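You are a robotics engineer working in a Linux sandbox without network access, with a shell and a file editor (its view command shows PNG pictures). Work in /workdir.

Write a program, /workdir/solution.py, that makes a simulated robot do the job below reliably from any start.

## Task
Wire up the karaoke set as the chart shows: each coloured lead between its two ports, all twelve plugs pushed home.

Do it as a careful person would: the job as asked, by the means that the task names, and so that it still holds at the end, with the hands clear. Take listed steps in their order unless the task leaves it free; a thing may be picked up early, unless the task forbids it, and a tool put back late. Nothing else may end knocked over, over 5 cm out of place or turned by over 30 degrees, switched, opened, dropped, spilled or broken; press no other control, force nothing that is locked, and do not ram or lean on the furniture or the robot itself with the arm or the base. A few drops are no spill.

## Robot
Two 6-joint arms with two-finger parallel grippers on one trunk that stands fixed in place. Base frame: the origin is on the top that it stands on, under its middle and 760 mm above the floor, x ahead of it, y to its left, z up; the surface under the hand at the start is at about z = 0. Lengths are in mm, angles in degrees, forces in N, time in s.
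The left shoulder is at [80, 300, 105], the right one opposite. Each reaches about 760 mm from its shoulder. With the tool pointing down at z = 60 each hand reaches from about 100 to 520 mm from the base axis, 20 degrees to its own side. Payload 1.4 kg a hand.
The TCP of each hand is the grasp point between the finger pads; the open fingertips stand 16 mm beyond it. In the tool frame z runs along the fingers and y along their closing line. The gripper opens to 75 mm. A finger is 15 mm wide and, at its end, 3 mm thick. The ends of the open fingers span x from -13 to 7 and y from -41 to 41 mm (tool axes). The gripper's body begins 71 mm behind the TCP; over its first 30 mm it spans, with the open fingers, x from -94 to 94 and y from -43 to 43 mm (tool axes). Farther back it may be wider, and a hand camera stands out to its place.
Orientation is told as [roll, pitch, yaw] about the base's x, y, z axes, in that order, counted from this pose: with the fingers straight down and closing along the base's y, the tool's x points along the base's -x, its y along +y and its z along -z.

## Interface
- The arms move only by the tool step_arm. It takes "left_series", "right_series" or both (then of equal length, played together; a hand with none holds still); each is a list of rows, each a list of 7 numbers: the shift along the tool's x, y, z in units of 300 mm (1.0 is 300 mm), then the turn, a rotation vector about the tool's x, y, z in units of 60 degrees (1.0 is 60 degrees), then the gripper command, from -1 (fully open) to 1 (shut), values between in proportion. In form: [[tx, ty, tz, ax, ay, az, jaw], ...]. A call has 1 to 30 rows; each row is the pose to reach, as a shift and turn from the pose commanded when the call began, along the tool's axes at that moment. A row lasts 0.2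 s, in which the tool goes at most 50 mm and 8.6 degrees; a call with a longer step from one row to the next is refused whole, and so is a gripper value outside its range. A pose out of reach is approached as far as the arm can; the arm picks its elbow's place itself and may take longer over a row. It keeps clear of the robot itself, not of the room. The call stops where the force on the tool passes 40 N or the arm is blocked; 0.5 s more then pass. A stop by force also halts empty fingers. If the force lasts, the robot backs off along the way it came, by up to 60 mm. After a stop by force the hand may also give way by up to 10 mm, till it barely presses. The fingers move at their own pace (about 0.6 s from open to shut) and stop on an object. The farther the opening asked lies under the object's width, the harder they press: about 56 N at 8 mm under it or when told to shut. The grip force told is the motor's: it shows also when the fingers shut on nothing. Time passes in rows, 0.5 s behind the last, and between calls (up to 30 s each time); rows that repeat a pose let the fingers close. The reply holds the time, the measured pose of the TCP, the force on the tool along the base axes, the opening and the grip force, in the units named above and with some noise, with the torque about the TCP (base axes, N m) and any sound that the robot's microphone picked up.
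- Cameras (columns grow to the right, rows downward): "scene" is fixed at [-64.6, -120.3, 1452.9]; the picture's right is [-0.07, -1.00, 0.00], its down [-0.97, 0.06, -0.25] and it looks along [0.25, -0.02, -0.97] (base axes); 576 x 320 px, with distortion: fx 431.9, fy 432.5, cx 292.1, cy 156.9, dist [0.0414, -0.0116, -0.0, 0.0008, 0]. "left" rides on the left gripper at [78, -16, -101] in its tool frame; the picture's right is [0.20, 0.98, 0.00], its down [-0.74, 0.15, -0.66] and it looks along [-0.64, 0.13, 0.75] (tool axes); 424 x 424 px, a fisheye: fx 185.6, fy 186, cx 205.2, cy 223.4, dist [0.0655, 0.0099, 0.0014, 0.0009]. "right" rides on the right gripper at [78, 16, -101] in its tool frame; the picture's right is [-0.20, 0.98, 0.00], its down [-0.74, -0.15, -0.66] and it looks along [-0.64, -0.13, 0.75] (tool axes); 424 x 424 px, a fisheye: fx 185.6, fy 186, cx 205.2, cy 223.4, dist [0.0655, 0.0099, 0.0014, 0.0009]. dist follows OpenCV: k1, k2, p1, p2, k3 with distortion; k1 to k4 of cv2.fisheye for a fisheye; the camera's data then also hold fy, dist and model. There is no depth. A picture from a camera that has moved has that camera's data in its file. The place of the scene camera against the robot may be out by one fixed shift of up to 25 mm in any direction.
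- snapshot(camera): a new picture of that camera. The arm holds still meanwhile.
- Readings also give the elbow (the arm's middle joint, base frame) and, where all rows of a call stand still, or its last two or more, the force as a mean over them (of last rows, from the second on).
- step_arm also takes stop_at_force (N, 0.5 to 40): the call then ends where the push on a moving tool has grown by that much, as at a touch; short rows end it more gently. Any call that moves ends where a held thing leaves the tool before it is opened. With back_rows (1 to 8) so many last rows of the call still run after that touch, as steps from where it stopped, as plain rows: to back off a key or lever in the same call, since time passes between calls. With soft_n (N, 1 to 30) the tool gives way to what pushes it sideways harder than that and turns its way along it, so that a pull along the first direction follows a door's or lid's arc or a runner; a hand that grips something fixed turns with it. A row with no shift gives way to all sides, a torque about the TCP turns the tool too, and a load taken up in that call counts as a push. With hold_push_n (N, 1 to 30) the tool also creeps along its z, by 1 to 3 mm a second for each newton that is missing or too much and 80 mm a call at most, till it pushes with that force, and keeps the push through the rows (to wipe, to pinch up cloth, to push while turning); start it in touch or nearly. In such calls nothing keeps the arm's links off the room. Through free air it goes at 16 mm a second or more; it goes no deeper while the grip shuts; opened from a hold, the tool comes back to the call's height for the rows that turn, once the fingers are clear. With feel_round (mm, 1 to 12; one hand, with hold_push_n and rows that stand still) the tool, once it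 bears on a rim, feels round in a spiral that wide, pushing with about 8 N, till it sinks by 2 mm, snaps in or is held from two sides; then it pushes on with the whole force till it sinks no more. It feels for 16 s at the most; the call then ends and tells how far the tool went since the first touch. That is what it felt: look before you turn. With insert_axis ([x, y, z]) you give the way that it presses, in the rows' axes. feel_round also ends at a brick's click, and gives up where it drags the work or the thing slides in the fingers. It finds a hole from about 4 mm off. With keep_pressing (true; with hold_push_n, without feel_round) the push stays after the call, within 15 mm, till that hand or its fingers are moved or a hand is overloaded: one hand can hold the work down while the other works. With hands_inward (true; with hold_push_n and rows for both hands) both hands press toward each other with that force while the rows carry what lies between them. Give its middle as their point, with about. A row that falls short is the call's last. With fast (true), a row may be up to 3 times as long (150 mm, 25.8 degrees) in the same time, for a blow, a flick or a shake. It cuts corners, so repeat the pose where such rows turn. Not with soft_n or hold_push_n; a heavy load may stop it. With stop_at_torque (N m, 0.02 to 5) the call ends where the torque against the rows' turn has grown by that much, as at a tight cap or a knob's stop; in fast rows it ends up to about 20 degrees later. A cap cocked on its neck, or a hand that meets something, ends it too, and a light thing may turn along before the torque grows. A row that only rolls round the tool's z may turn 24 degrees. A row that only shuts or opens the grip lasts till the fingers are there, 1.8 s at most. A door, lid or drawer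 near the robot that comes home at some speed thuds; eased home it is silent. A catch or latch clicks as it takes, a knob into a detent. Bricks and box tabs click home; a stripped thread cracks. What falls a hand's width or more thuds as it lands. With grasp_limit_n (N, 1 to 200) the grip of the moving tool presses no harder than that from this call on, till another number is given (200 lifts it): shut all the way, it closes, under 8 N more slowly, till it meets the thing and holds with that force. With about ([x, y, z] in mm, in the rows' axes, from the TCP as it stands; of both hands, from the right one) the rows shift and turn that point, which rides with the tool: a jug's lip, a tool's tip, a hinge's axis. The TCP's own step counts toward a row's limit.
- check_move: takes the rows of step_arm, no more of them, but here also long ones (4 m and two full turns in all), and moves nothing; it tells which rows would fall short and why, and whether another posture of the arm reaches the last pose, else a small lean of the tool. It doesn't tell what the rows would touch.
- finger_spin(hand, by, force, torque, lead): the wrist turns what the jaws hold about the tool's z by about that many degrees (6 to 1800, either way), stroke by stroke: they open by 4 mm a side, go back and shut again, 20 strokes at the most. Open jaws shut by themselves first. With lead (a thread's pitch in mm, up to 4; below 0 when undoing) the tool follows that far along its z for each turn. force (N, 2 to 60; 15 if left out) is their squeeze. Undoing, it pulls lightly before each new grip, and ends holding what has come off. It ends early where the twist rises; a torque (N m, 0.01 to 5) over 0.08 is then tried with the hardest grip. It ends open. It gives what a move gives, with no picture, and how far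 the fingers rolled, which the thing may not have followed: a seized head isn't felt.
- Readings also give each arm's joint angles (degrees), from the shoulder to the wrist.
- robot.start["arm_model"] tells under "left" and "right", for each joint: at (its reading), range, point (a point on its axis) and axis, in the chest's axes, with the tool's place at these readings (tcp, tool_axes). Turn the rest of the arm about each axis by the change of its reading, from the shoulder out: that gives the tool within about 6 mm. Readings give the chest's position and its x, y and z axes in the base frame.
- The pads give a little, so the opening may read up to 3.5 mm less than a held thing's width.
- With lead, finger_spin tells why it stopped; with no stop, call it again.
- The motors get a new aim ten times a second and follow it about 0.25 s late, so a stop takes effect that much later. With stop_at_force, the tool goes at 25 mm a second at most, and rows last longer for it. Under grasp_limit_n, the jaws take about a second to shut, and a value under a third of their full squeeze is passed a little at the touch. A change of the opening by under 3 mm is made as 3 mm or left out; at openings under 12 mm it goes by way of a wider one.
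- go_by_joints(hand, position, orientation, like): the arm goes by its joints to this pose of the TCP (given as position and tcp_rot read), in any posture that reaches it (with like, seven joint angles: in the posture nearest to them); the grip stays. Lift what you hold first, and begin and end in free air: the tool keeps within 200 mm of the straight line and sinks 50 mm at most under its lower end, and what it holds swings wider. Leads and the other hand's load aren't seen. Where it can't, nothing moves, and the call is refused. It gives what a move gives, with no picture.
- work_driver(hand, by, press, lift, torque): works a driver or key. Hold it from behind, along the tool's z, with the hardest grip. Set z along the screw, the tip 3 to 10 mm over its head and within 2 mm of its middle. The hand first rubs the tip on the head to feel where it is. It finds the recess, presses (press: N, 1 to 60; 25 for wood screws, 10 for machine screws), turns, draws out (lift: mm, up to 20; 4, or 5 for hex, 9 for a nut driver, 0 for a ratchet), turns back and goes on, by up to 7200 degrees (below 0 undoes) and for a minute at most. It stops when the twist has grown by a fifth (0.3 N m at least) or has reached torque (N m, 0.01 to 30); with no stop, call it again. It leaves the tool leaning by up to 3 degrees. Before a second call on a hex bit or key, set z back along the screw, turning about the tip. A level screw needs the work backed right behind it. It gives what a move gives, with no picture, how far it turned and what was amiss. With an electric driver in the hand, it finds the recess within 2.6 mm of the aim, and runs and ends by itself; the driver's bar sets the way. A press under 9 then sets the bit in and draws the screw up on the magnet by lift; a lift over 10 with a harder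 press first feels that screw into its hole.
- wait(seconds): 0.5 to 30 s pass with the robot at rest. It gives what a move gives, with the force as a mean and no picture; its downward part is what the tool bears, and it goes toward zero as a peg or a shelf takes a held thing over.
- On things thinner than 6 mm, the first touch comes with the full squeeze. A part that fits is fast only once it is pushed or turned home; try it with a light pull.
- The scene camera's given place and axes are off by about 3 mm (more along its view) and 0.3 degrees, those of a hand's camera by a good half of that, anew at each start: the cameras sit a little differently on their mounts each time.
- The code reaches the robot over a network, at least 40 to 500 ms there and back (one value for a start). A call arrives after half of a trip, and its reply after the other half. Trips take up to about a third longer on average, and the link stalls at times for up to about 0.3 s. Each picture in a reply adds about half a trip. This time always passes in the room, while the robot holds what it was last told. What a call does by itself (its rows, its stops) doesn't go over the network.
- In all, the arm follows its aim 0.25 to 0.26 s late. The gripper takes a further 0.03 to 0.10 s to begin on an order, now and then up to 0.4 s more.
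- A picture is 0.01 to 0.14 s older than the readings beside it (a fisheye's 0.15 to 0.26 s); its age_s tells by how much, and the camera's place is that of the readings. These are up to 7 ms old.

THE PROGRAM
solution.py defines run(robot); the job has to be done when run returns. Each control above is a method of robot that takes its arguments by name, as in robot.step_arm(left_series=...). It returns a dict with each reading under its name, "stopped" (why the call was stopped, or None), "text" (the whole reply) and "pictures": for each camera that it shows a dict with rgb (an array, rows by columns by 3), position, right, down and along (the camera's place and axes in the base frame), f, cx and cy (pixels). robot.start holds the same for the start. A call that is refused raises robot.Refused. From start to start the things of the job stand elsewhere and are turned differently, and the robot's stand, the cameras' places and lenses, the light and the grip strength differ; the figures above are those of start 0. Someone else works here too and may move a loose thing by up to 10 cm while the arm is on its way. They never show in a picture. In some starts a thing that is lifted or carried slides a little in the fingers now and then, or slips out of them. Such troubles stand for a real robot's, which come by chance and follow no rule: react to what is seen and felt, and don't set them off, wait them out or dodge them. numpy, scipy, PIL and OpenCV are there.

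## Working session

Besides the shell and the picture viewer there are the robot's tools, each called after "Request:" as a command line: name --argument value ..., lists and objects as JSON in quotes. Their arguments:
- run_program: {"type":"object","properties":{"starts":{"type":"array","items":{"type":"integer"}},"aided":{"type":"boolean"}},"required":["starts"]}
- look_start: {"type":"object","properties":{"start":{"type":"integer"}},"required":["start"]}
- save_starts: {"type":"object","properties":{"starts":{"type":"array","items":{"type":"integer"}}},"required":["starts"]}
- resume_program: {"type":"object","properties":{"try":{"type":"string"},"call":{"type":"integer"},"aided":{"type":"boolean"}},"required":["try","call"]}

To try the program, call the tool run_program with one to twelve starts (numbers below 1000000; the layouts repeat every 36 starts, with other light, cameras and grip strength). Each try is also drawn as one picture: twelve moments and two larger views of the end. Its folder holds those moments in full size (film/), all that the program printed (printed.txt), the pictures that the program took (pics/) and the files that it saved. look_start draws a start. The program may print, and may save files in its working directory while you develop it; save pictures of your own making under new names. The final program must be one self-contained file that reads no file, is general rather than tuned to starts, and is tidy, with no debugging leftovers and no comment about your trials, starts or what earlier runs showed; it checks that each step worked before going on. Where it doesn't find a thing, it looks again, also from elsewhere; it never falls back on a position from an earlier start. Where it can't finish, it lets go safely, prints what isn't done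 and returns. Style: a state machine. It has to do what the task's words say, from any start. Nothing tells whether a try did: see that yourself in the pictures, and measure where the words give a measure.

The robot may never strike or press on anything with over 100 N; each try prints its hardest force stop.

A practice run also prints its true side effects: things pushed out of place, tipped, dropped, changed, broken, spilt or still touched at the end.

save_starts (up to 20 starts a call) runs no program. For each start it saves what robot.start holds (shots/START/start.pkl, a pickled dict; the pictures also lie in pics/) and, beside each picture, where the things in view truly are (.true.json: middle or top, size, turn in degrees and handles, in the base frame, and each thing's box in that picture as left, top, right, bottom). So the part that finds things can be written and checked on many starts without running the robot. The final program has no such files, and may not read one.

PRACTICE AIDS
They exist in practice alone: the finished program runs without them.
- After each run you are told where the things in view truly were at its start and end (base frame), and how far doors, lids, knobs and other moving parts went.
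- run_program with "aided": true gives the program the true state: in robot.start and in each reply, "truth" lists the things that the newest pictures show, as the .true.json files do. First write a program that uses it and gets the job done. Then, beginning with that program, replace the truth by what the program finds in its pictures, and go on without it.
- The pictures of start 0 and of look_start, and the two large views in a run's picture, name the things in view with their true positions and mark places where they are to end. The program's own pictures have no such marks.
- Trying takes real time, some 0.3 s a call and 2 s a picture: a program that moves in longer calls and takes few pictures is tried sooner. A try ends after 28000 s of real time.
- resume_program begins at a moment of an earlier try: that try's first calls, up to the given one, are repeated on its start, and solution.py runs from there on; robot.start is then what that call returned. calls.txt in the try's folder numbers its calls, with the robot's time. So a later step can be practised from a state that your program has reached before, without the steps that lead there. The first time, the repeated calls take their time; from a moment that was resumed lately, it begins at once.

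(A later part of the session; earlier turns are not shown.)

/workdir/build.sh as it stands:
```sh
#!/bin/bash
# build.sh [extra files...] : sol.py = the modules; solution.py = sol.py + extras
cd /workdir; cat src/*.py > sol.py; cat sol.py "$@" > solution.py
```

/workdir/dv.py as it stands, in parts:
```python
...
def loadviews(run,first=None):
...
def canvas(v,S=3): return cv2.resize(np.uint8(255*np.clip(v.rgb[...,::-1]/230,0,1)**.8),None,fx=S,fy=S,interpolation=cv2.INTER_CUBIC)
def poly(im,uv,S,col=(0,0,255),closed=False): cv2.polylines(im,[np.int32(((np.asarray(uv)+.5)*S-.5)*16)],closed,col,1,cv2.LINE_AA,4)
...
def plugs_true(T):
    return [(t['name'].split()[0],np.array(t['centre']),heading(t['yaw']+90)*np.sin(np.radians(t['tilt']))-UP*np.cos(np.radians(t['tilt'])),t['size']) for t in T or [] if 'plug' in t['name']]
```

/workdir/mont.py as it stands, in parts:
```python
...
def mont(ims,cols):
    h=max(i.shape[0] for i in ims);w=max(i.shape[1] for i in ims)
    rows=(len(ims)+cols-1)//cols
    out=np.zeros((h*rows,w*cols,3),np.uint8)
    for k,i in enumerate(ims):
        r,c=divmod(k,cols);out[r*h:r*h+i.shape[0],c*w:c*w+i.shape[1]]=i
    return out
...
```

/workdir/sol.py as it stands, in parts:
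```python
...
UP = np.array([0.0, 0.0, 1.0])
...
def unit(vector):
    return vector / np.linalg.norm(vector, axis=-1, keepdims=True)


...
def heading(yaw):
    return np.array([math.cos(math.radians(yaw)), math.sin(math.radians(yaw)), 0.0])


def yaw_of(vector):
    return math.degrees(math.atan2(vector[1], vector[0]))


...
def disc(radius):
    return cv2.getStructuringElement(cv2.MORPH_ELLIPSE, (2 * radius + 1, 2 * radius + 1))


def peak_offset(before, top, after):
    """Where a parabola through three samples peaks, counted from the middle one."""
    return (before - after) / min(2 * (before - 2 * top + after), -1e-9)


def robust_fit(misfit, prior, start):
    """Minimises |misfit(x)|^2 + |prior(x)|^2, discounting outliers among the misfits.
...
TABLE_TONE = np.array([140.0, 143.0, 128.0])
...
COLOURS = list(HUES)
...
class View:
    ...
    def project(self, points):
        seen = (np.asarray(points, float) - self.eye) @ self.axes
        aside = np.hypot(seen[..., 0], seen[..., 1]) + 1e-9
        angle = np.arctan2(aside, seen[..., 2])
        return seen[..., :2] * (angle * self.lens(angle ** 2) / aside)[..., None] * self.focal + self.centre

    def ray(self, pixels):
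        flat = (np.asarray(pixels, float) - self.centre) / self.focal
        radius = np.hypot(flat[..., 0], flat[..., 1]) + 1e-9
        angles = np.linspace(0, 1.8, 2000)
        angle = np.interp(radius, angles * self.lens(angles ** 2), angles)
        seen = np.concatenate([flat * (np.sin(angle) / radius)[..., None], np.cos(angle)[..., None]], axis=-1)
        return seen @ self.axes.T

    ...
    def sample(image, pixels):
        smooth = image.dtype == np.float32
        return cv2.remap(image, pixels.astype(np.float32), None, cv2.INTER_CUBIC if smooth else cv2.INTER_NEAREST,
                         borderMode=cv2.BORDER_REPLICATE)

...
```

```bash
cd /workdir && cat > src/40_plugs.py <<'EOF'
# ---------------------------------------------------------------- the plugs

BODY_LENGTH, BOOT_LENGTH = 32.0, 10.0
SMALL_PLUGS = ("purple", "red")


class Plug:
    """A plug as one arm sees it. The pose is the middle of its coloured body, then its pitch and yaw."""

    def __init__(self, colour, pose):
        self.colour, self.label = colour, COLOURS.index(colour) + 1
        self.radius, self.pin = (6.0, 14.0) if colour in SMALL_PLUGS else (7.5, 30.0)
        self.pose = np.array(pose, float)
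        self.covariance = np.diag([20.0, 20, 6, 2.5, 10]) ** 2
        self.seen_from = None

    @staticmethod
    def direction(pose):
        return heading(pose[4]) * math.cos(math.radians(pose[3])) + UP * math.sin(math.radians(pose[3]))

    @property
    def middle(self):
        return self.pose[:3]

    @property
    def yaw(self):
        return self.pose[4]

    @property
    def axis(self):
        return self.direction(self.pose)

    @property
    def tip(self):
        return self.middle + self.axis * (BODY_LENGTH / 2 + self.pin)

    def likeness(self, view):
        """How well body, boot and cord match the picture, from 0 to 1."""
        axis = self.axis
        aside = unit(np.cross(axis, self.middle - view.eye))

        def pixels(along, across):
            return view.project(self.middle + np.array(along)[:, None, None] * axis + np.array(across)[:, None] * aside)

        def coloured(along, across):
            return view.sample(view.colour, pixels(along, across)) == self.label

        body = coloured([-13, -6, 0, 6, 13], self.radius * np.array([-0.6, 0, 0.6])).mean()
        beside = coloured([-10, -3, 3, 10], [-self.radius - 3, self.radius + 3]).mean()
        ahead = coloured([29, 33], [-2, 0, 2]).mean()
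        cord = coloured([-29, -33], [-3, -1.5, 0, 1.5, 3]).any(axis=1).mean()
        boot = (view.sample(view.grey, pixels([-20, -22, -24], [0])) < 0.45 * TABLE_TONE.mean()).mean()
        return body * (1 - 0.7 * beside) * (1 - 0.3 * ahead) * (0.6 + 0.25 * cord + 0.15 * boot)

    def track(self, view, reach):
        """Corrects the pose by the body's outline, looking up to reach pixels off. Tells whether that was found."""
        covariance = self.covariance
        if self.seen_from is not None:
            moved = np.linalg.norm(view.eye - self.seen_from)
            covariance = covariance + np.diag([0.3 + 0.02 * moved] * 3 + [0.2 + 0.005 * moved] * 2) ** 2
        stiffness = np.linalg.cholesky(np.linalg.inv(covariance)).T
        pose = self.pose
        for radius in (reach, 3, 2):
            along, offsets, tangents = self._outline(view, pose)

            def outline(at):
                return at[:3] + along[:, None] * self.direction(at) + offsets

            pixels = view.project(outline(pose))
            normals = unit((view.project(outline(pose) + 0.1 * tangents) - pixels)[:, ::-1] * [1, -1])
            normals *= np.sign(np.sum(normals * (pixels - view.project(pose[:3])), axis=1))[:, None]
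            shifts = self._edges(view, pixels, normals, radius)
            found = ~np.isnan(shifts)
            if found.sum() < max(8, 0.4 * len(found)):
                return False

            def misfit(at):
                return (np.sum((view.project(outline(at)) - pixels) * normals, axis=1) + at[5] - shifts)[found] / 0.3

            fit, spread, rest = robust_fit(
                misfit, lambda at: np.append(stiffness @ (at[:5] - self.pose), at[5] / 0.2), np.append(pose, 0))
            pose = fit[:5]
        self.fit = np.sum(np.abs(rest) < 2.5) / len(found)
        if self.fit < 0.5:
            return False
        self.pose, self.covariance, self.seen_from = pose, spread[:5, :5], view.eye
        return True

    def _outline(self, view, pose):
        """Points of the body's silhouette in sight: how far along the axis, how far off it, and the silhouette's way."""
        axis, sight = self.direction(pose), view.eye - pose[:3]
        aside = unit(np.cross(axis, sight))
        near = np.cross(aside, axis)
        limb = math.acos(min(1.0, self.radius / (sight @ near)))
        angles = np.radians(np.arange(-172.5, 180, 15))
        points = []
        for end in (-BODY_LENGTH / 2, BODY_LENGTH / 2):
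            faces_eye = (sight @ axis - end) * end > 0
            points += [(end, angle, False) for angle in angles if (abs(angle) > limb) == faces_eye]
        count = int(10 * (sight @ near) / np.linalg.norm(sight))
        points += [(at, angle, True) for at in np.linspace(-16, 16, count + 2)[1:-1] for angle in (-limb, limb)]
        along, angle, straight = (np.array(column)[:, None] for column in zip(*points))
        offsets = self.radius * (np.cos(angle) * near + np.sin(angle) * aside)
        tangents = np.where(straight, axis, np.cross(axis, unit(offsets)))
        places = pose[:3] + along * axis + offsets
        distances = np.linalg.norm(places - view.eye, axis=1)
        behind_hand = (view.sample(view.hidden, view.project(places)[None])[0] > 0) & (
            np.abs(distances - np.linalg.norm(view.tool_position - view.eye) + 3) > 12)
        boot = pose[:3] - (BODY_LENGTH / 2 + np.linspace(0, BOOT_LENGTH, 6))[:, None] * axis - view.eye
        behind_boot = np.linalg.norm(np.cross(unit(places - view.eye)[:, None], boot), axis=2).min(axis=1) < 4.5
        keep = ~(behind_hand | behind_boot)
        return along[keep, 0], offsets[keep], tangents[keep]

    def _edges(self, view, pixels, normals, radius):
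        """How far along each normal the plug's colour ends, or nan."""
        shifts = np.full(len(pixels), np.nan)
        if not len(pixels):
            return shifts
        steps = np.arange(-radius - 2, radius + 2.1, 0.25)
        places = pixels[:, None] + steps[:, None] * normals[:, None]
        inside = view.sample(view.colour, places) == self.label
        change = np.gradient(view.sample(view.rgb, places), axis=1)
        sharpness = np.linalg.norm(change - 0.7 * change.mean(axis=2, keepdims=True), axis=2)
        for index, (flags, profile) in enumerate(zip(inside, sharpness)):
            ends = [at for at in range(7, len(steps) - 8) if flags[at - 5:at + 1].all() and not flags[at + 1:at + 6].any()]
            if ends:
                end = min(ends, key=lambda at: abs(steps[at]))
                best = end - 6 + int(np.argmax(profile[end - 6:end + 7]))
                if abs(best - end) < 6:
                    shifts[index] = steps[best] + 0.25 * peak_offset(*profile[best - 1:best + 2])
        return shifts


def find_plugs(view, colours=COLOURS):
    """The plugs that lie on the table in a picture."""
    plugs = []
    for colour in colours:
        model = Plug(colour, np.zeros(5))
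        mask = np.uint8((view.colour == model.label) & (view.hidden == 0))
        inset = cv2.distanceTransform(cv2.morphologyEx(mask, cv2.MORPH_CLOSE, disc(1)), cv2.DIST_L2, 5)
        rows, columns = np.nonzero(inset > 1.5)
        rays = view.ray(np.column_stack([columns, rows]))
        ranges = (model.radius - view.eye[2]) / np.minimum(rays[:, 2], -1e-3)
        thick = (ranges < 420) & ((inset[rows, columns] - 0.3) * ranges / view.focal[0] > 0.6 * model.radius)
        cores = np.zeros_like(mask)
        cores[rows[thick], columns[thick]] = 1
        count, pieces = cv2.connectedComponents(cv2.dilate(cores, disc(1)))
        for piece in range(1, count):
            chosen = thick & (pieces[rows, columns] == piece)
            middle = view.eye + np.mean(rays[chosen] * ranges[chosen, None], axis=0)
            trials = [Plug(colour, [*(middle + shift * heading(yaw)), 0, yaw])
                      for yaw in range(-170, 181, 10) for shift in (0, -5, 5)]
            plug = max(trials, key=lambda trial: trial.likeness(view))
            if plug.likeness(view) > 0.4 and plug.track(view, 4) and plug.likeness(view) > 0.55:
                if all(np.linalg.norm(plug.middle - other.middle) > 12 for other in plugs):
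                    plugs.append(plug)
    return plugs


EOF
./build.sh
cat > t3.py <<'EOF'
from dv import *
import sys
def drawplug(im,v,p,S,col=(0,0,255)):
    a,o,t=p._outline(v,p.pose)
    for uv in v.project(p.middle+a[:,None]*p.axis+o): cv2.circle(im,tuple(np.int32(((uv+.5)*S-.5)*16)),10,col,-1,cv2.LINE_AA,4)
    poly(im,v.project(np.array([p.middle,p.tip])),S,(255,255,255))
if __name__=='__main__':
  V=loadviews(sys.argv[1]); ims=[]
  for v in V:
    t=time.time(); P=find_plugs(v); T=plugs_true(v.truth)
    print(v.call,v.h,v.eye.round(),'%.2fs'%(time.time()-t))
    for p in P:
        c=[(q[1]-q[2]*(10 if p.pin>20 else 2),q[2]) for q in T if q[0]==p.colour]
        if c:
            m,ax=min(c,key=lambda q:np.linalg.norm(q[0]-p.middle)); e='%s yaw %.1f'%(p.middle-m,p.yaw-yaw_of(ax))
        else: e='?'
        print('    ',p.colour[:3],p.pose,np.sqrt(np.diag(p.covariance)).round(1),'%.2f %.2f'%(p.fit,p.likeness(v)),e)
    im=canvas(v,2)
    for p in P: drawplug(im,v,p,2)
    ims.append(im[::-1,::-1][280:])
  from mont import mont
  for k in range(0,len(ims),6): cv2.imwrite('v/p%d.png'%(k//6),mont(ims[k:k+6],2))
EOF
python3 t3.py 005_start9 | head -90
```

```text
0 right [ 323. -283.  225.] 0.14s
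     red [ 250.33 -235.13  -15.25    8.41    4.06] [1.1 0.8 3.9 1.8 0.6] 0.89 0.75 [ -3.67 -15.13 -21.25] yaw 4.1
     red [ 287.28 -597.71   -5.39    3.11    8.28] [0.6 5.7 4.2 2.  2.7] 0.80 0.75 [ 34.28 -22.71 -11.39] yaw 8.3
0 left [227. 281. 231.] 0.45s
     yel [320.6  274.55  -1.82  -3.55  -4.86] [1.6 0.1 4.  1.9 0.5] 0.94 1.00 [ 3.52 -3.67 -9.82] yaw 2.1
     gre [284.42 226.99  -0.27  -1.53  -2.78] [0.8 0.8 3.3 2.1 0.7] 0.89 1.00 [ 3.38 -6.88 -8.62] yaw 2.2
     blu [295.8  322.17   1.12  -0.27  -4.28] [1.  0.6 3.4 2.1 0.6] 0.97 1.00 [-0.25 -2.88 -6.88] yaw 1.7
3 left [192. 281. 239.] 0.47s
     ora [422.66 553.14  -1.33   3.97 168.84] [4.6 5.4 4.8 1.7 2.5] 0.50 0.87 ?
     yel [321.73 272.1    1.61  -2.32  -5.13] [2.3 0.2 4.2 1.6 0.5] 0.89 1.00 [ 4.65 -6.12 -6.39] yaw 1.9
     yel [ 319.03  511.46   12.08    1.12 -109.33] [2.6 4.8 4.7 1.7 1.1] 0.53 0.70 [  1.95 233.24   4.08] yaw -102.3
     gre [289.95 223.8   -4.75  -6.9   -4.51] [1.7 1.  4.3 1.7 0.6] 0.86 0.88 [  8.9  -10.07 -13.1 ] yaw 0.5
     blu [297.79 319.4    2.65   0.37  -4.3 ] [1.7 0.6 3.8 1.8 0.6] 0.94 1.00 [ 1.74 -5.64 -5.35] yaw 1.7
4 right [ 194. -281.  239.] 0.34s
     red [ 261.2  -231.98   -0.03    0.11    5.32] [0.9 0.7 3.4 2.1 0.6] 1.00 1.00 [  7.2  -11.98  -6.03] yaw 5.3
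     red [ 297.67 -604.61    6.23    0.43    2.43] [1.8 5.5 3.9 2.  2.9] 0.97 1.00 [ 44.67 -29.61   0.23] yaw 2.4
     ora [ 245.13 -188.3     0.51   -0.35    5.99] [0.7 1.2 3.2 2.  0.9] 0.92 1.00 ?
     yel [269.   -85.89  -1.4   -1.15   1.82] [1.2 3.  3.8 1.9 1.7] 1.00 0.75 [ -7.05 -11.94  -9.4 ] yaw 7.8
     blu [ 248.56 -126.16   -0.62    0.13    0.99] [0.8 2.2 3.3 2.1 1.5] 0.94 0.75 [ -3.5  -13.21  -8.62] yaw 7.0
     pur [ 309.59 -283.3     2.65    0.5    -0.57] [2.  0.1 4.1 1.9 0.5] 0.79 1.00 [13.58 -8.51 -3.35] yaw 5.4
     pur [ 310.28 -566.96    7.77    1.3    -3.81] [2.2 5.4 4.4 1.8 2.2] 0.81 0.75 [ 41.27 -23.17   1.77] yaw 2.2
6 left [212. 248. 199.] 0.44s
     yel [320.4  273.44   1.4   -1.5   -6.44] [1.9 0.5 3.5 1.7 0.5] 0.94 1.00 [ 3.32 -4.78 -6.6 ] yaw 0.6
     yel [317.92 437.74  16.12   1.05  68.84] [2.3 4.2 4.1 1.6 0.9] 0.50 0.58 [  0.85 159.52   8.12] yaw 75.8
     gre [283.59 226.65   4.52   1.62  -3.89] [1.  0.3 2.8 1.9 0.4] 0.89 1.00 [ 2.55 -7.23 -3.83] yaw 1.1
     blu [298.09 320.88  -0.26  -2.46  -3.14] [1.4 1.2 3.3 1.8 0.8] 0.89 1.00 [ 2.03 -4.16 -8.26] yaw 2.9
7 right [ 190. -132.  201.] 0.23s
     red [ 270.47 -219.38    0.37    0.13    4.99] [1.3 1.4 3.2 2.  1. ] 0.97 1.00 [16.47  0.62 -5.63] yaw 5.0
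     ora [ 253.98 -173.56    2.89   -0.28    3.85] [0.9 0.6 2.9 2.  0.6] 0.94 1.00 ?
     yel [278.35 -68.16   3.4   -0.5   -0.42] [1.5 1.1 3.3 2.  0.8] 0.89 1.00 [ 2.29  5.79 -4.6 ] yaw 5.6
     gre [261.37 -22.88   3.26   2.     4.61] [1.1 1.7 3.  1.9 1.1] 0.94 1.00 [-2.63  4.95 -4.74] yaw 5.6
     blu [ 256.76 -109.66    3.96    0.31    0.14] [0.9 0.3 2.8 1.9 0.4] 1.00 1.00 [ 4.71  3.3  -4.04] yaw 6.1
     pur [ 317.54 -270.49    4.69    1.68   -1.72] [2.5 2.8 3.9 1.7 1.3] 0.79 1.00 [21.53  4.3  -1.31] yaw 4.3
9 left [202. 245. 120.] 0.31s
     ora [421.76 555.72  -0.56  -5.88 116.8 ] [6.3 8.9 3.4 1.1 3.3] 0.61 1.00 ?
     yel [319.86 274.28   4.41  -0.    -5.38] [2.2 0.6 2.2 1.2 0.5] 1.00 1.00 [ 2.79 -3.94 -3.59] yaw 1.6
     gre [284.73 227.7    5.42   1.38  -3.94] [1.2 0.3 1.8 1.2 0.3] 0.97 1.00 [ 3.69 -6.17 -2.93] yaw 1.1
     blu [297.16 321.19   3.9    0.91  -5.61] [1.6 1.3 2.  1.3 1. ] 0.94 1.00 [ 1.1  -3.85 -4.1 ] yaw 0.4
10 right [ 180. -132.  119.] 0.25s
     red [ 264.39 -217.77    9.62    3.16    4.71] [1.5 1.6 2.  1.5 1.2] 1.00 1.00 [10.39  2.23  3.62] yaw 4.7
     ora [ 249.44 -172.56    9.21   -0.5     2.23] [0.9 0.6 1.5 1.2 0.6] 0.94 1.00 ?
     yel [274.53 -68.28   8.97   1.54  -1.48] [1.5 1.  1.8 1.2 0.7] 0.97 1.00 [-1.53  5.67  0.97] yaw 4.5
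     gre [259.4  -21.91   6.63   0.61   5.91] [2.  2.3 2.3 2.3 2.1] 0.70 0.75 [-4.6   5.91 -1.37] yaw 6.9
     blu [ 253.48 -108.79    8.91    2.03   -1.23] [0.9 0.3 1.5 1.2 0.3] 1.00 1.00 [1.42 4.17 0.91] yaw 4.8
     pur [ 315.68 -274.13   10.1     3.52   -1.64] [3.5 3.7 2.8 1.5 1.7] 0.53 1.00 [19.66  0.66  4.1 ] yaw 4.4
12 left [234. 226. 108.] 0.37s
     yel [317.95 274.16   5.1   -0.3   -5.5 ] [1.3 0.8 1.6 1.1 0.7] 0.97 1.00 [ 0.87 -4.05 -2.9 ] yaw 1.5
     gre [282.8  228.24   6.08   2.2   -4.43] [0.5 0.1 1.2 1.4 0.3] 0.72 1.00 [ 1.75 -5.63 -2.27] yaw 0.6
     blu [295.48 320.79   4.35  -1.33  -3.29] [0.8 1.4 1.5 1.3 1.2] 0.94 1.00 [-0.58 -4.25 -3.65] yaw 2.7
13 right [ 171. -217.  128.] 0.25s
     red [ 263.18 -219.69    8.9     3.78    4.05] [1.6 0.1 2.2 1.5 0.3] 0.97 1.00 [9.18 0.31 2.9 ] yaw 4.0
     ora [ 249.16 -174.78    6.91    0.36    4.48] [1.2 0.7 1.9 1.3 0.5] 0.91 1.00 ?
     yel [275.47 -69.51   4.55   3.81  -1.95] [2.  2.9 2.4 1.5 1.8] 0.91 1.00 [-0.58  4.45 -3.45] yaw 4.1
     gre [259.44 -24.28   2.99   2.41   4.5 ] [1.7 3.9 2.5 1.4 1.9] 0.89 1.00 [-4.56  3.54 -5.01] yaw 5.5
     blu [ 253.78 -110.99    5.28    3.01   -0.46] [1.3 1.8 2.1 1.4 1.2] 1.00 1.00 [ 1.72  1.96 -2.72] yaw 5.5
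15 left [234. 224. 148.] 0.37s
     yel [318.34 273.13   4.13   0.01  -5.6 ] [1.3 0.8 2.3 1.5 0.6] 1.00 1.00 [ 1.27 -5.09 -3.87] yaw 1.4
     gre [282.62 227.01   6.19   0.92  -3.43] [0.6 0.1 1.8 1.8 0.3] 0.88 0.75 [ 1.57 -6.86 -2.16] yaw 1.6
     blu [295.58 319.5    4.14   3.74  -8.04] [0.7 1.2 1.8 1.9 1.4] 1.00 1.00 [-0.47 -5.55 -3.86] yaw -2.0
16 right [ 175. -222.  158.] 0.25s
     red [ 263.16 -224.13    5.97    1.23    4.5 ] [1.5 0.1 2.7 1.7 0.3] 1.00 1.00 [ 9.16 -4.13 -0.03] yaw 4.5
     ora [ 248.02 -179.17    4.64   -0.41    4.31] [1.1 0.7 2.4 1.6 0.5] 0.91 1.00 ?
     yel [274.21 -74.09   1.57  -0.62   1.56] [1.7 2.7 2.8 1.5 1.5] 0.91 0.88 [-1.85 -0.14 -6.43] yaw 7.6
     blu [ 254.12 -113.22   -0.31   -1.12    2.12] [1.2 1.8 2.6 1.6 1.1] 0.94 0.88 [ 2.06 -0.26 -8.31] yaw 8.1
     pur [ 313.6  -277.62    7.23    1.04   -2.16] [3.1 1.3 3.5 1.6 0.7] 0.56 1.00 [17.58 -2.83  1.23] yaw 3.8
18 left [218. 157. 149.] 0.30s
     ora [423.   437.24   4.69   4.77 -54.73] [5.  6.8 3.5 1.5 3.8] 0.58 1.00 ?
     yel [318.73 274.96   1.54   0.01  -5.46] [1.8 2.2 2.8 1.6 1.4] 1.00 1.00 [ 1.65 -3.26 -6.46] yaw 1.5
     gre [282.03 227.75   5.43   0.43  -5.41] [1.  1.1 2.2 1.7 1. ] 0.83 1.00 [ 0.99 -6.12 -2.92] yaw -0.4
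     blu [295.92 321.85   0.86   0.9   -6.72] [1.3 2.8 2.5 1.9 2.2] 0.87 1.00 [-0.14 -3.2  -7.14] yaw -0.7
19 right [ 172. -112.  120.] 0.23s
     red [ 263.36 -216.27    6.17    1.5     3.95] [1.8 2.1 2.4 1.6 1.5] 1.00 1.00 [9.36 3.73 0.17] yaw 4.0
     ora [ 247.33 -170.97    6.95    0.52    2.75] [1.2 0.9 1.8 1.4 0.8] 0.88 1.00 ?
     yel [270.36 -66.86   9.05  -0.26  -0.39] [1.6 0.8 1.9 1.1 0.5] 1.00 1.00 [-5.7   7.1   1.05] yaw 5.6
     gre [255.48 -20.89   6.76  -0.81   6.95] [1.3 1.5 1.8 1.1 0.8] 0.91 0.88 [-8.52  6.93 -1.24] yaw 7.9
     blu [ 251.63 -107.01    6.02    1.6    -0.24] [1.1 0.1 1.7 1.3 0.2] 1.00 1.00 [-0.42  5.94 -1.98] yaw 5.8
21 left [215. 294. 149.] 0.39s
     ora [449.26 442.28  -4.06   3.38 -96.97] [6.  3.8 3.9 1.3 2. ] 0.56 0.87 ?
     yel [318.64 273.82   5.48  -2.27  -5.52] [1.8 0.4 2.6 1.3 0.3] 0.94 1.00 [ 1.57 -4.4  -2.52] yaw 1.5
     gre [284.56 226.3    4.24  -1.8   -4.24] [1.1 1.1 2.3 1.6 0.8] 0.82 1.00 [ 3.52 -7.57 -4.1 ] yaw 0.8
     blu [296.79 321.02   3.14   2.11  -6.06] [1.2 0.4 2.2 1.6 0.5] 0.91 1.00 [ 0.74 -4.03 -4.86] yaw -0.1
22 right [176. -82. 187.] 0.25s
     red [ 271.44 -215.38    1.48    0.71    4.74] [1.7 2.4 3.3 1.9 1.5] 0.97 1.00 [17.44  4.62 -4.52] yaw 4.7
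     ora [ 254.59 -169.09    4.46    0.14    3.4 ] [1.2 1.4 2.9 1.8 1. ] 1.00 1.00 ?
     yel [277.95 -64.18   7.12   0.87  -0.45] [1.8 0.3 3.2 1.7 0.4] 0.91 1.00 [ 1.9   9.78 -0.88] yaw 5.5
     gre [262.14 -18.67   5.86   2.04   5.36] [1.4 1.  2.9 1.7 0.6] 0.94 1.00 [-1.86  9.16 -2.14] yaw 6.4
     blu [ 257.05 -104.99    6.65    2.5    -0.94] [1.2 0.4 2.8 1.8 0.4] 0.97 1.00 [ 4.99  7.97 -1.35] yaw 5.1
     pur [ 320.15 -267.58    3.29    0.79   -2.18] [3.2 4.2 4.1 1.7 1.6] 0.74 0.82 [24.14  7.21 -2.71] yaw 3.8
24 left [198. 150. 231.] 0.33s
     yel [282.28 -88.77   6.67  -0.93  -5.78] [1.5 4.2 4.  1.9 2.2] 0.90 0.75 [  6.22 -14.81  -1.33] yaw 0.2
```

```bash
cd /workdir && cat ba.py | head -70; cat k3.py | head -60
```

```text
from vis0 import *
from scipy.optimize import least_squares
from scipy.sparse import lil_matrix
import copy
S=2
GEO={'spk':dict(W=110,H=170,ports=[0],z=24),'box':dict(W=150,H=70,ports=[-30,30],z=24),'mix':dict(W=250,H=90,ports=[-100,-60,-20,20,60,100],z=25)}
KIND={'left':'spk','right':'spk','mics':'box','music':'box','mixer':'mix'}
DEP={'spk':120,'box':130,'mix':100}
def colour_mask(c):
    h=cv2.cvtColor(c.rgb,cv2.COLOR_RGB2HSV); x=c.rgb.astype(int)
    return cv2.dilate(((h[...,1]>140)&(x.max(2)-x.min(2)>30)).astype(np.uint8),np.ones((5,5),np.uint8))
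def box_mask(c,boxes,skip):
    m=np.zeros((424,424),np.uint8); o0,u0,n0=frame(boxes[skip])
    for k,q in boxes.items():
        o,u,n=frame(q)
        if k==skip or (o-o0)@n0>-3: continue
        g=GEO[KIND[k]]; P=dense([o+u*a*g['W']/2+n*d+UP*z for a in(-1,1) for d in (0,min(DEP[KIND[k]],-(o-o0)@n0)) for z in (0,g['H'])],9)
        hull_mask(m,c.proj(P))
    return cv2.dilate(m,np.ones((5,5),np.uint8))
def rect(c,q,a0,a1,b0,b1,im,interp=cv2.INTER_CUBIC):
    a,b=np.meshgrid(np.arange(a0,a1+.01,1/S),np.arange(b0,b1+.01,1/S))
    uv=c.proj(fpts(q,np.stack([a,b],-1))).astype(np.float32)
    return cv2.remap(im,uv[...,0],uv[...,1],interp,borderMode=cv2.BORDER_REPLICATE)
def peak(r):
    j,i=np.unravel_index(np.argmax(r),r.shape)
    if not(0<j<r.shape[0]-1 and 0<i<r.shape[1]-1): return None
    f=lambda a,b,c:(a-c)/(2*(a-2*b+c))
    return i+f(*r[j,i-1:i+2]),j+f(*r[j-1:j+2,i]),r[j,i]
def ring_t(kind,blur):
    a=np.arange(-12,12.01,1/S); r=np.hypot(*np.meshgrid(a,a))
    base={'mix':1,'box':.35,'spk':.2}[kind]; t=np.where(r<9,.1,base); t=np.where((r>3.2)&(r<4.8),.5,t)
    return cv2.GaussianBlur(t.astype(np.float32),(0,0),blur*S)
def measure(c,name,boxes,rad):
    q=boxes[name]; k=KIND[name]; g=GEO[k]; o,u,n=frame(q); out=[]
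    m=c.mask|box_mask(c,boxes,name)
    def good(ab):
        d=fpts(q,ab)-c.p; D=np.linalg.norm(d); return D<330 and d@n/D>.6 and d@c.R[:,2]/D>.5,D/186
    for i,a in enumerate(g['ports']):
        ok,px=good([a,g['z']]); e=12+rad
        if not ok or rect(c,q,a-11,a+11,g['z']-11,g['z']+11,m,0).any(): continue
        p=peak(cv2.matchTemplate(rect(c,q,a-e,a+e,g['z']-e,g['z']+e,c.g),ring_t(k,.7*px),cv2.TM_CCOEFF_NORMED))
        if p and p[2]>.55: out.append((name,'p',i,c.proj(fpts(q,[a+p[0]/S-rad,g['z']+p[1]/S-rad])),p[2]))
    W,H=g['W']/2,g['H']
    segs=[('b',a) for a in np.arange(-W+12,W-8,20)]+[('t',a) for a in np.arange(-W+12,W-8,20)]+[(s,b) for s in 'lr' for b in np.arange(12,H-8,20)]
    for s,t in segs:
        ab={'b':(t,0),'t':(t,H),'l':(-W,t),'r':(W,t)}[s]; ok,px=good(ab); e=rad+3
        da,db=(7,e) if s in 'bt' else (e,7)
        if not ok or rect(c,q,ab[0]-da,ab[0]+da,ab[1]-db,ab[1]+db,m,0).any(): continue
        r=rect(c,q,ab[0]-da,ab[0]+da,ab[1]-db,ab[1]+db,c.g).mean(1 if s in 'bt' else 0)
        d=np.abs(np.gradient(cv2.GaussianBlur(r[None],(0,0),1.)[0])); i=np.argmax(d[3:-3])+3
        if i in (3,len(d)-4) or d[i]<2.5 : continue
        if d[np.abs(np.arange(len(d))-i)>5].max(initial=0)>.6*d[i]: continue
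        x=(i+(d[i-1]-d[i+1])/(2*(d[i-1]-2*d[i]+d[i+1])))/S-e
        out.append((name,s,t,c.proj(fpts(q,(ab[0],ab[1]+x) if s in 'bt' else (ab[0]+x,ab[1]))),d[i]))
    return out
def moved(c,x):
    d=copy.copy(c); d.p=c.p+x[:3]; d.R=Rot.from_rotvec(np.radians(x[3:])).as_matrix()@c.R; return d
def resid(c,obs,boxes,G):
    r=[]
    for name,s,t,uv,sc in obs:
        q=boxes[name]; g=G[KIND[name]]
        if s=='p': r+=list((c.proj(fpts(q,[g['ports'][t],g['z']]))-uv)/.2)
        else:
            ab=np.array({'b':(t,g.get('B',0)),'t':(t,g['H']),'l':(-g['W']/2,t),'r':(g['W']/2,t)}[s],float); e=np.array([1,0] if s in 'bt' else [0,1])
            a,b=c.proj(fpts(q,[ab,ab+e])); d=(b-a)/np.linalg.norm(b-a); r.append((d[0]*(a-uv)[1]-d[1]*(a-uv)[0])/.3)
    return r
def prep(run):
    V,L=views(run); V=[v for v in V if v.h!='scene'][2:]
    for c in V:
        c.g=c.rgb.astype(np.float32).mean(2); c.mask=grip_mask(c,c.h,c.read,2)|colour_mask(c); c.x=np.zeros(6)
from kin import *
np.set_printoptions(precision=2,suppress=True,linewidth=200)
L0=pickle.load(open('runs/006_start18/log.pkl','rb')); st=L0[0][2]
L=pickle.load(open('runs/009_start18/log.pkl','rb'))
h='right'
k=Kin(st,h); D=[];T=[]; pc=None
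for n,a,o in L:
    if n=='snapshot': continue
    q=np.array(o[h+'_joint angles'])[IDX]; p,R=np.array(o[h+'_position']),rpy(*o[h+'_tcp_rot'])
    if pc is None: pc,Rc=p,R; continue
    r=np.array(a[h+'_series'][-1]); pc=pc+Rc@r[:3]*300; Rc=Rc@Rot.from_rotvec(r[3:6]*60,degrees=True).as_matrix()
    p1,R1,J=k.fk(q); d=k.ik(pc,Rc,q)-k.ik(p,R,q); tau=-J.T@np.r_[o[h+'_mean force'],o[h+'_moment']]
    print('cmd-meas',(pc-p).round(1),Rot.from_matrix(Rc@R.T).as_rotvec(degrees=True).round(1),d,tau, o[h+'_mean force']); D.append(d);T.append(tau)
D=np.array(D);T=np.array(T)
print([ (np.polyfit(np.radians(D[:,i]),T[:,i],1).round(2),np.corrcoef(D[:,i],T[:,i])[0,1].round(2)) for i in range(6)])
print(J)
```

View /workdir/v/p1.png

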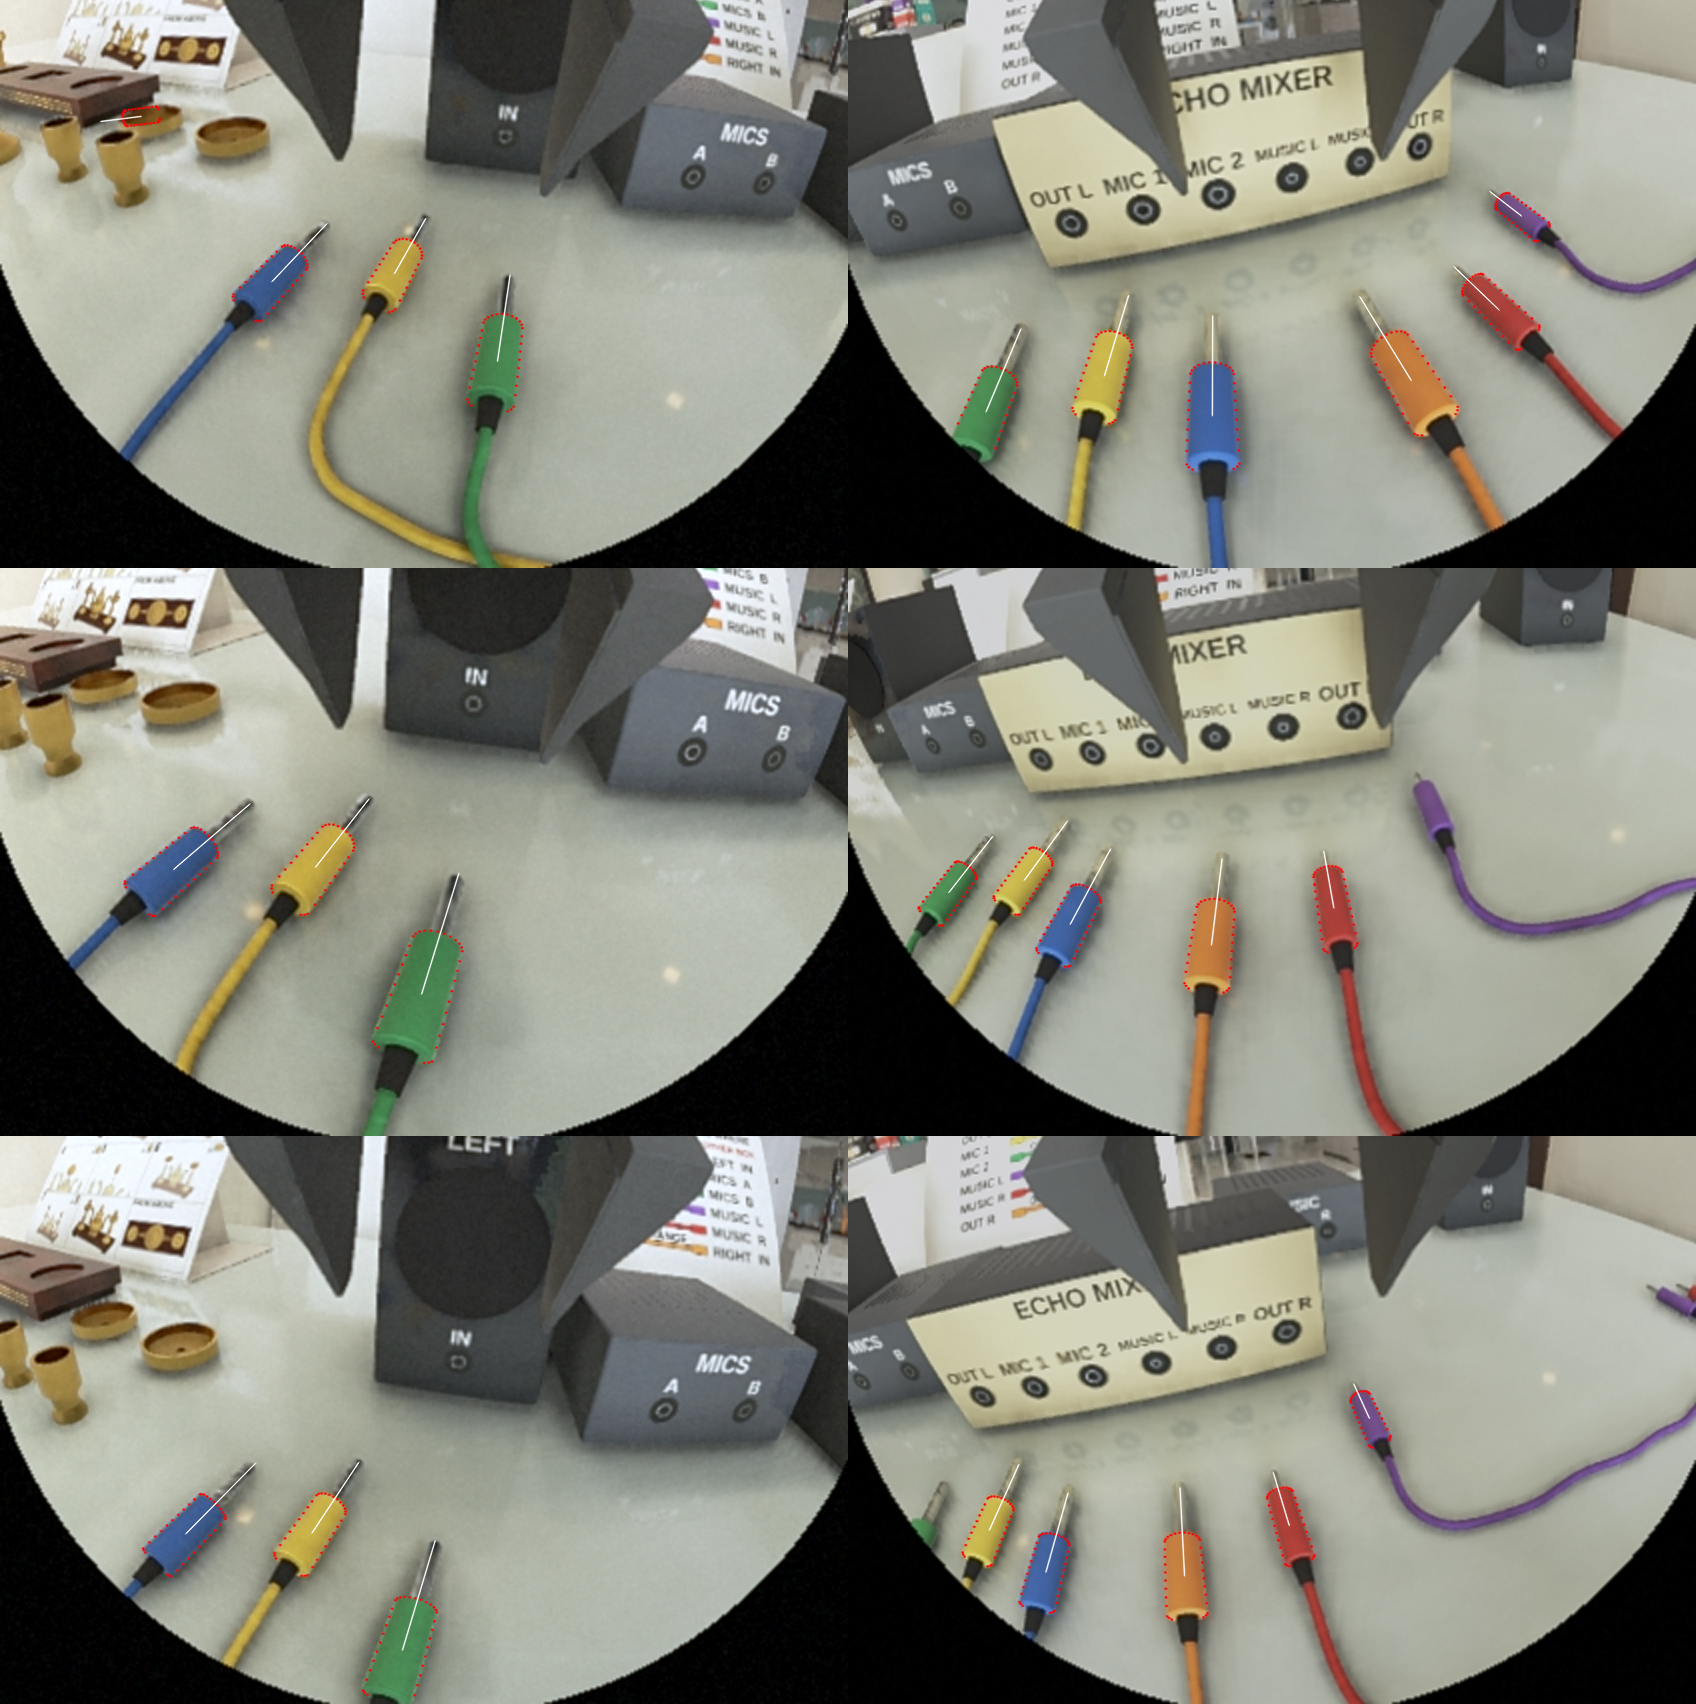

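```bash
cd /workdir && cat > t4.py <<'EOF'
from t3 import *
V=loadviews('005_start9'); ims=[]
for c,pose in ((13,[315,-275,8,1,-2]),(19,[315,-272,8,1,-2]),(10,[315.7,-274.1,10,3,-2])):
    v=[v for v in V if v.call==c][0]; p=Plug('purple',pose); u=np.int32(v.project(p.middle))
    im=canvas(v,12); lab=cv2.resize(np.uint8(v.colour==p.label),None,fx=12,fy=12,interpolation=0)
    cv2.drawContours(im,cv2.findContours(lab,cv2.RETR_LIST,1)[0],-1,(0,255,0),1)
    print(p.track(v,4),p.fit,p.likeness(v)); drawplug(im,v,p,12)
    ims.append(im[(u[1]-22)*12:(u[1]+22)*12,(u[0]-22)*12:(u[0]+22)*12][::-1,::-1])
cv2.imwrite('v/a.png',np.hstack(ims))
EOF
python3 t4.py
```

```text
True 0.7 1.0Traceback (most recent call last):
  File "/workdir/t4.py", line 7, in <module>
    print(p.track(v,4),p.fit,p.likeness(v)); drawplug(im,v,p,12)
                       ^^^^^
AttributeError: 'Plug' object has no attribute 'fit'
```

View /workdir/v/a.png

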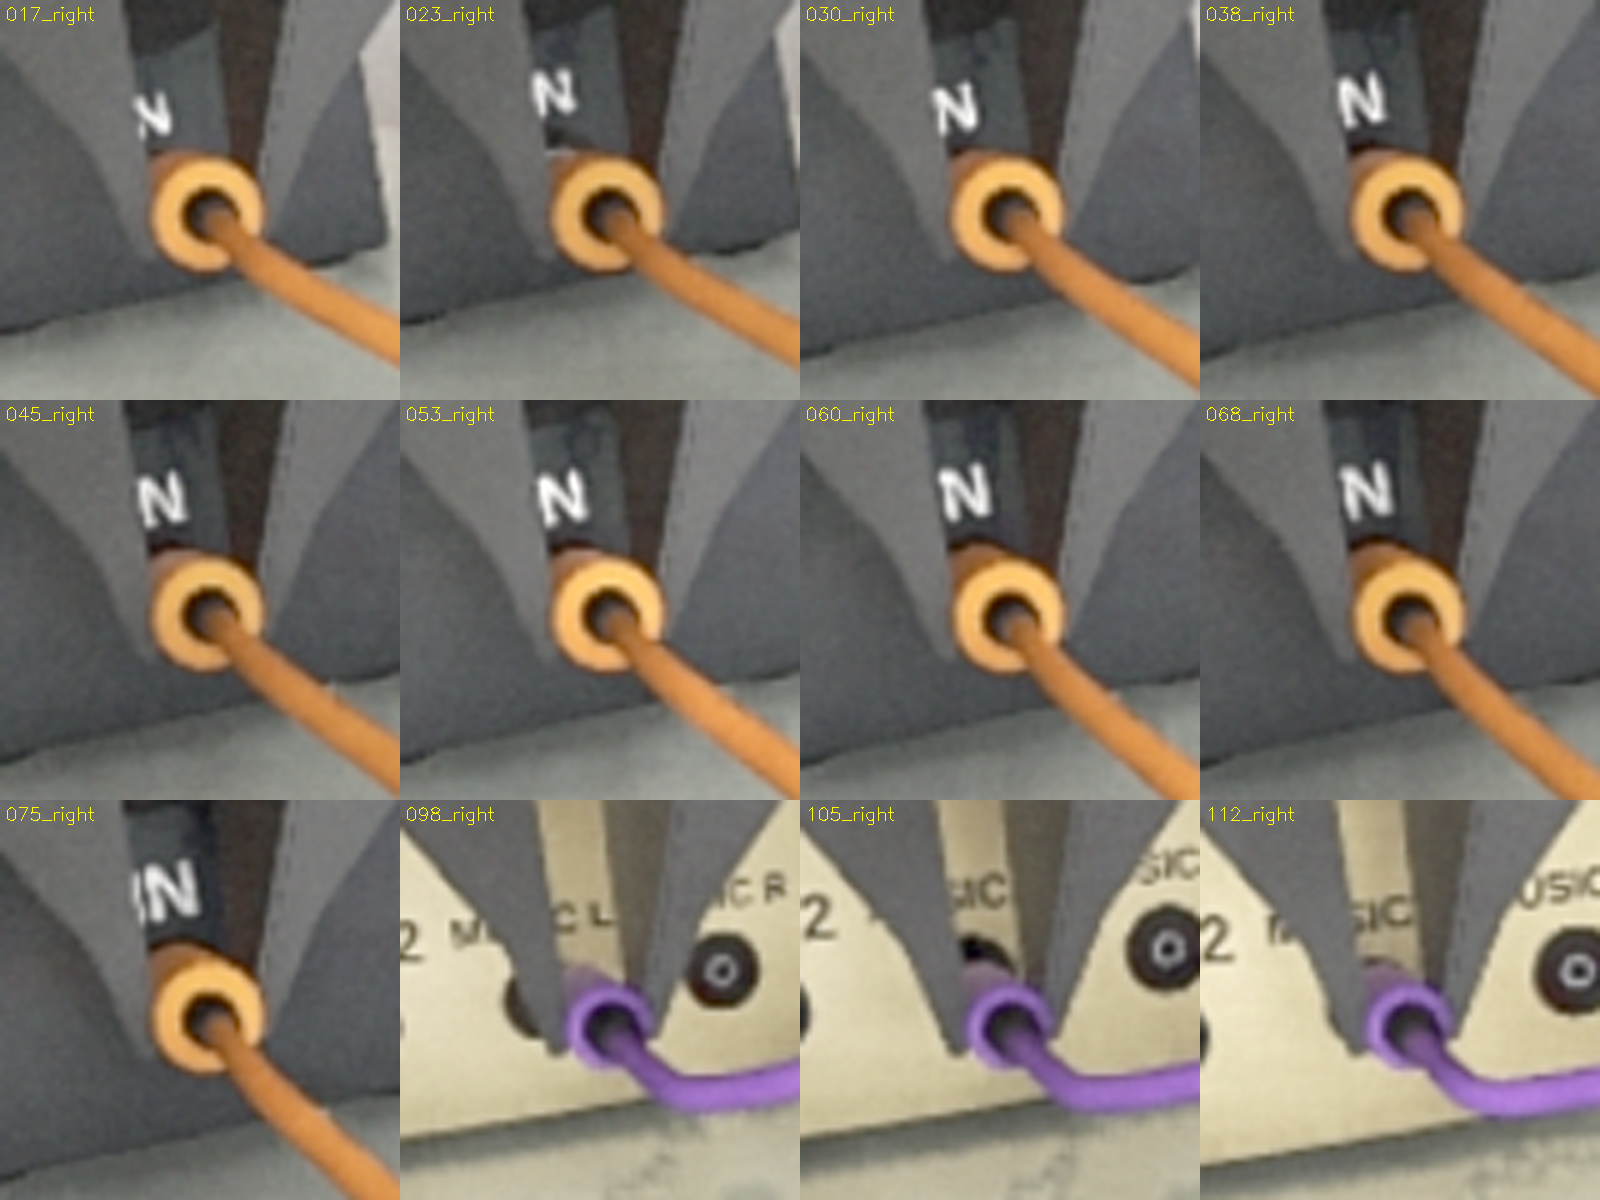

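```bash
cd /workdir && sed -i 's/p.fit,p.likeness/getattr(p,"fit",0),p.likeness/' t4.py && python3 t4.py
```

```text
True 0.7 1.0
False 0 0.5833333333333333
True 0.7058823529411765 1.0
```

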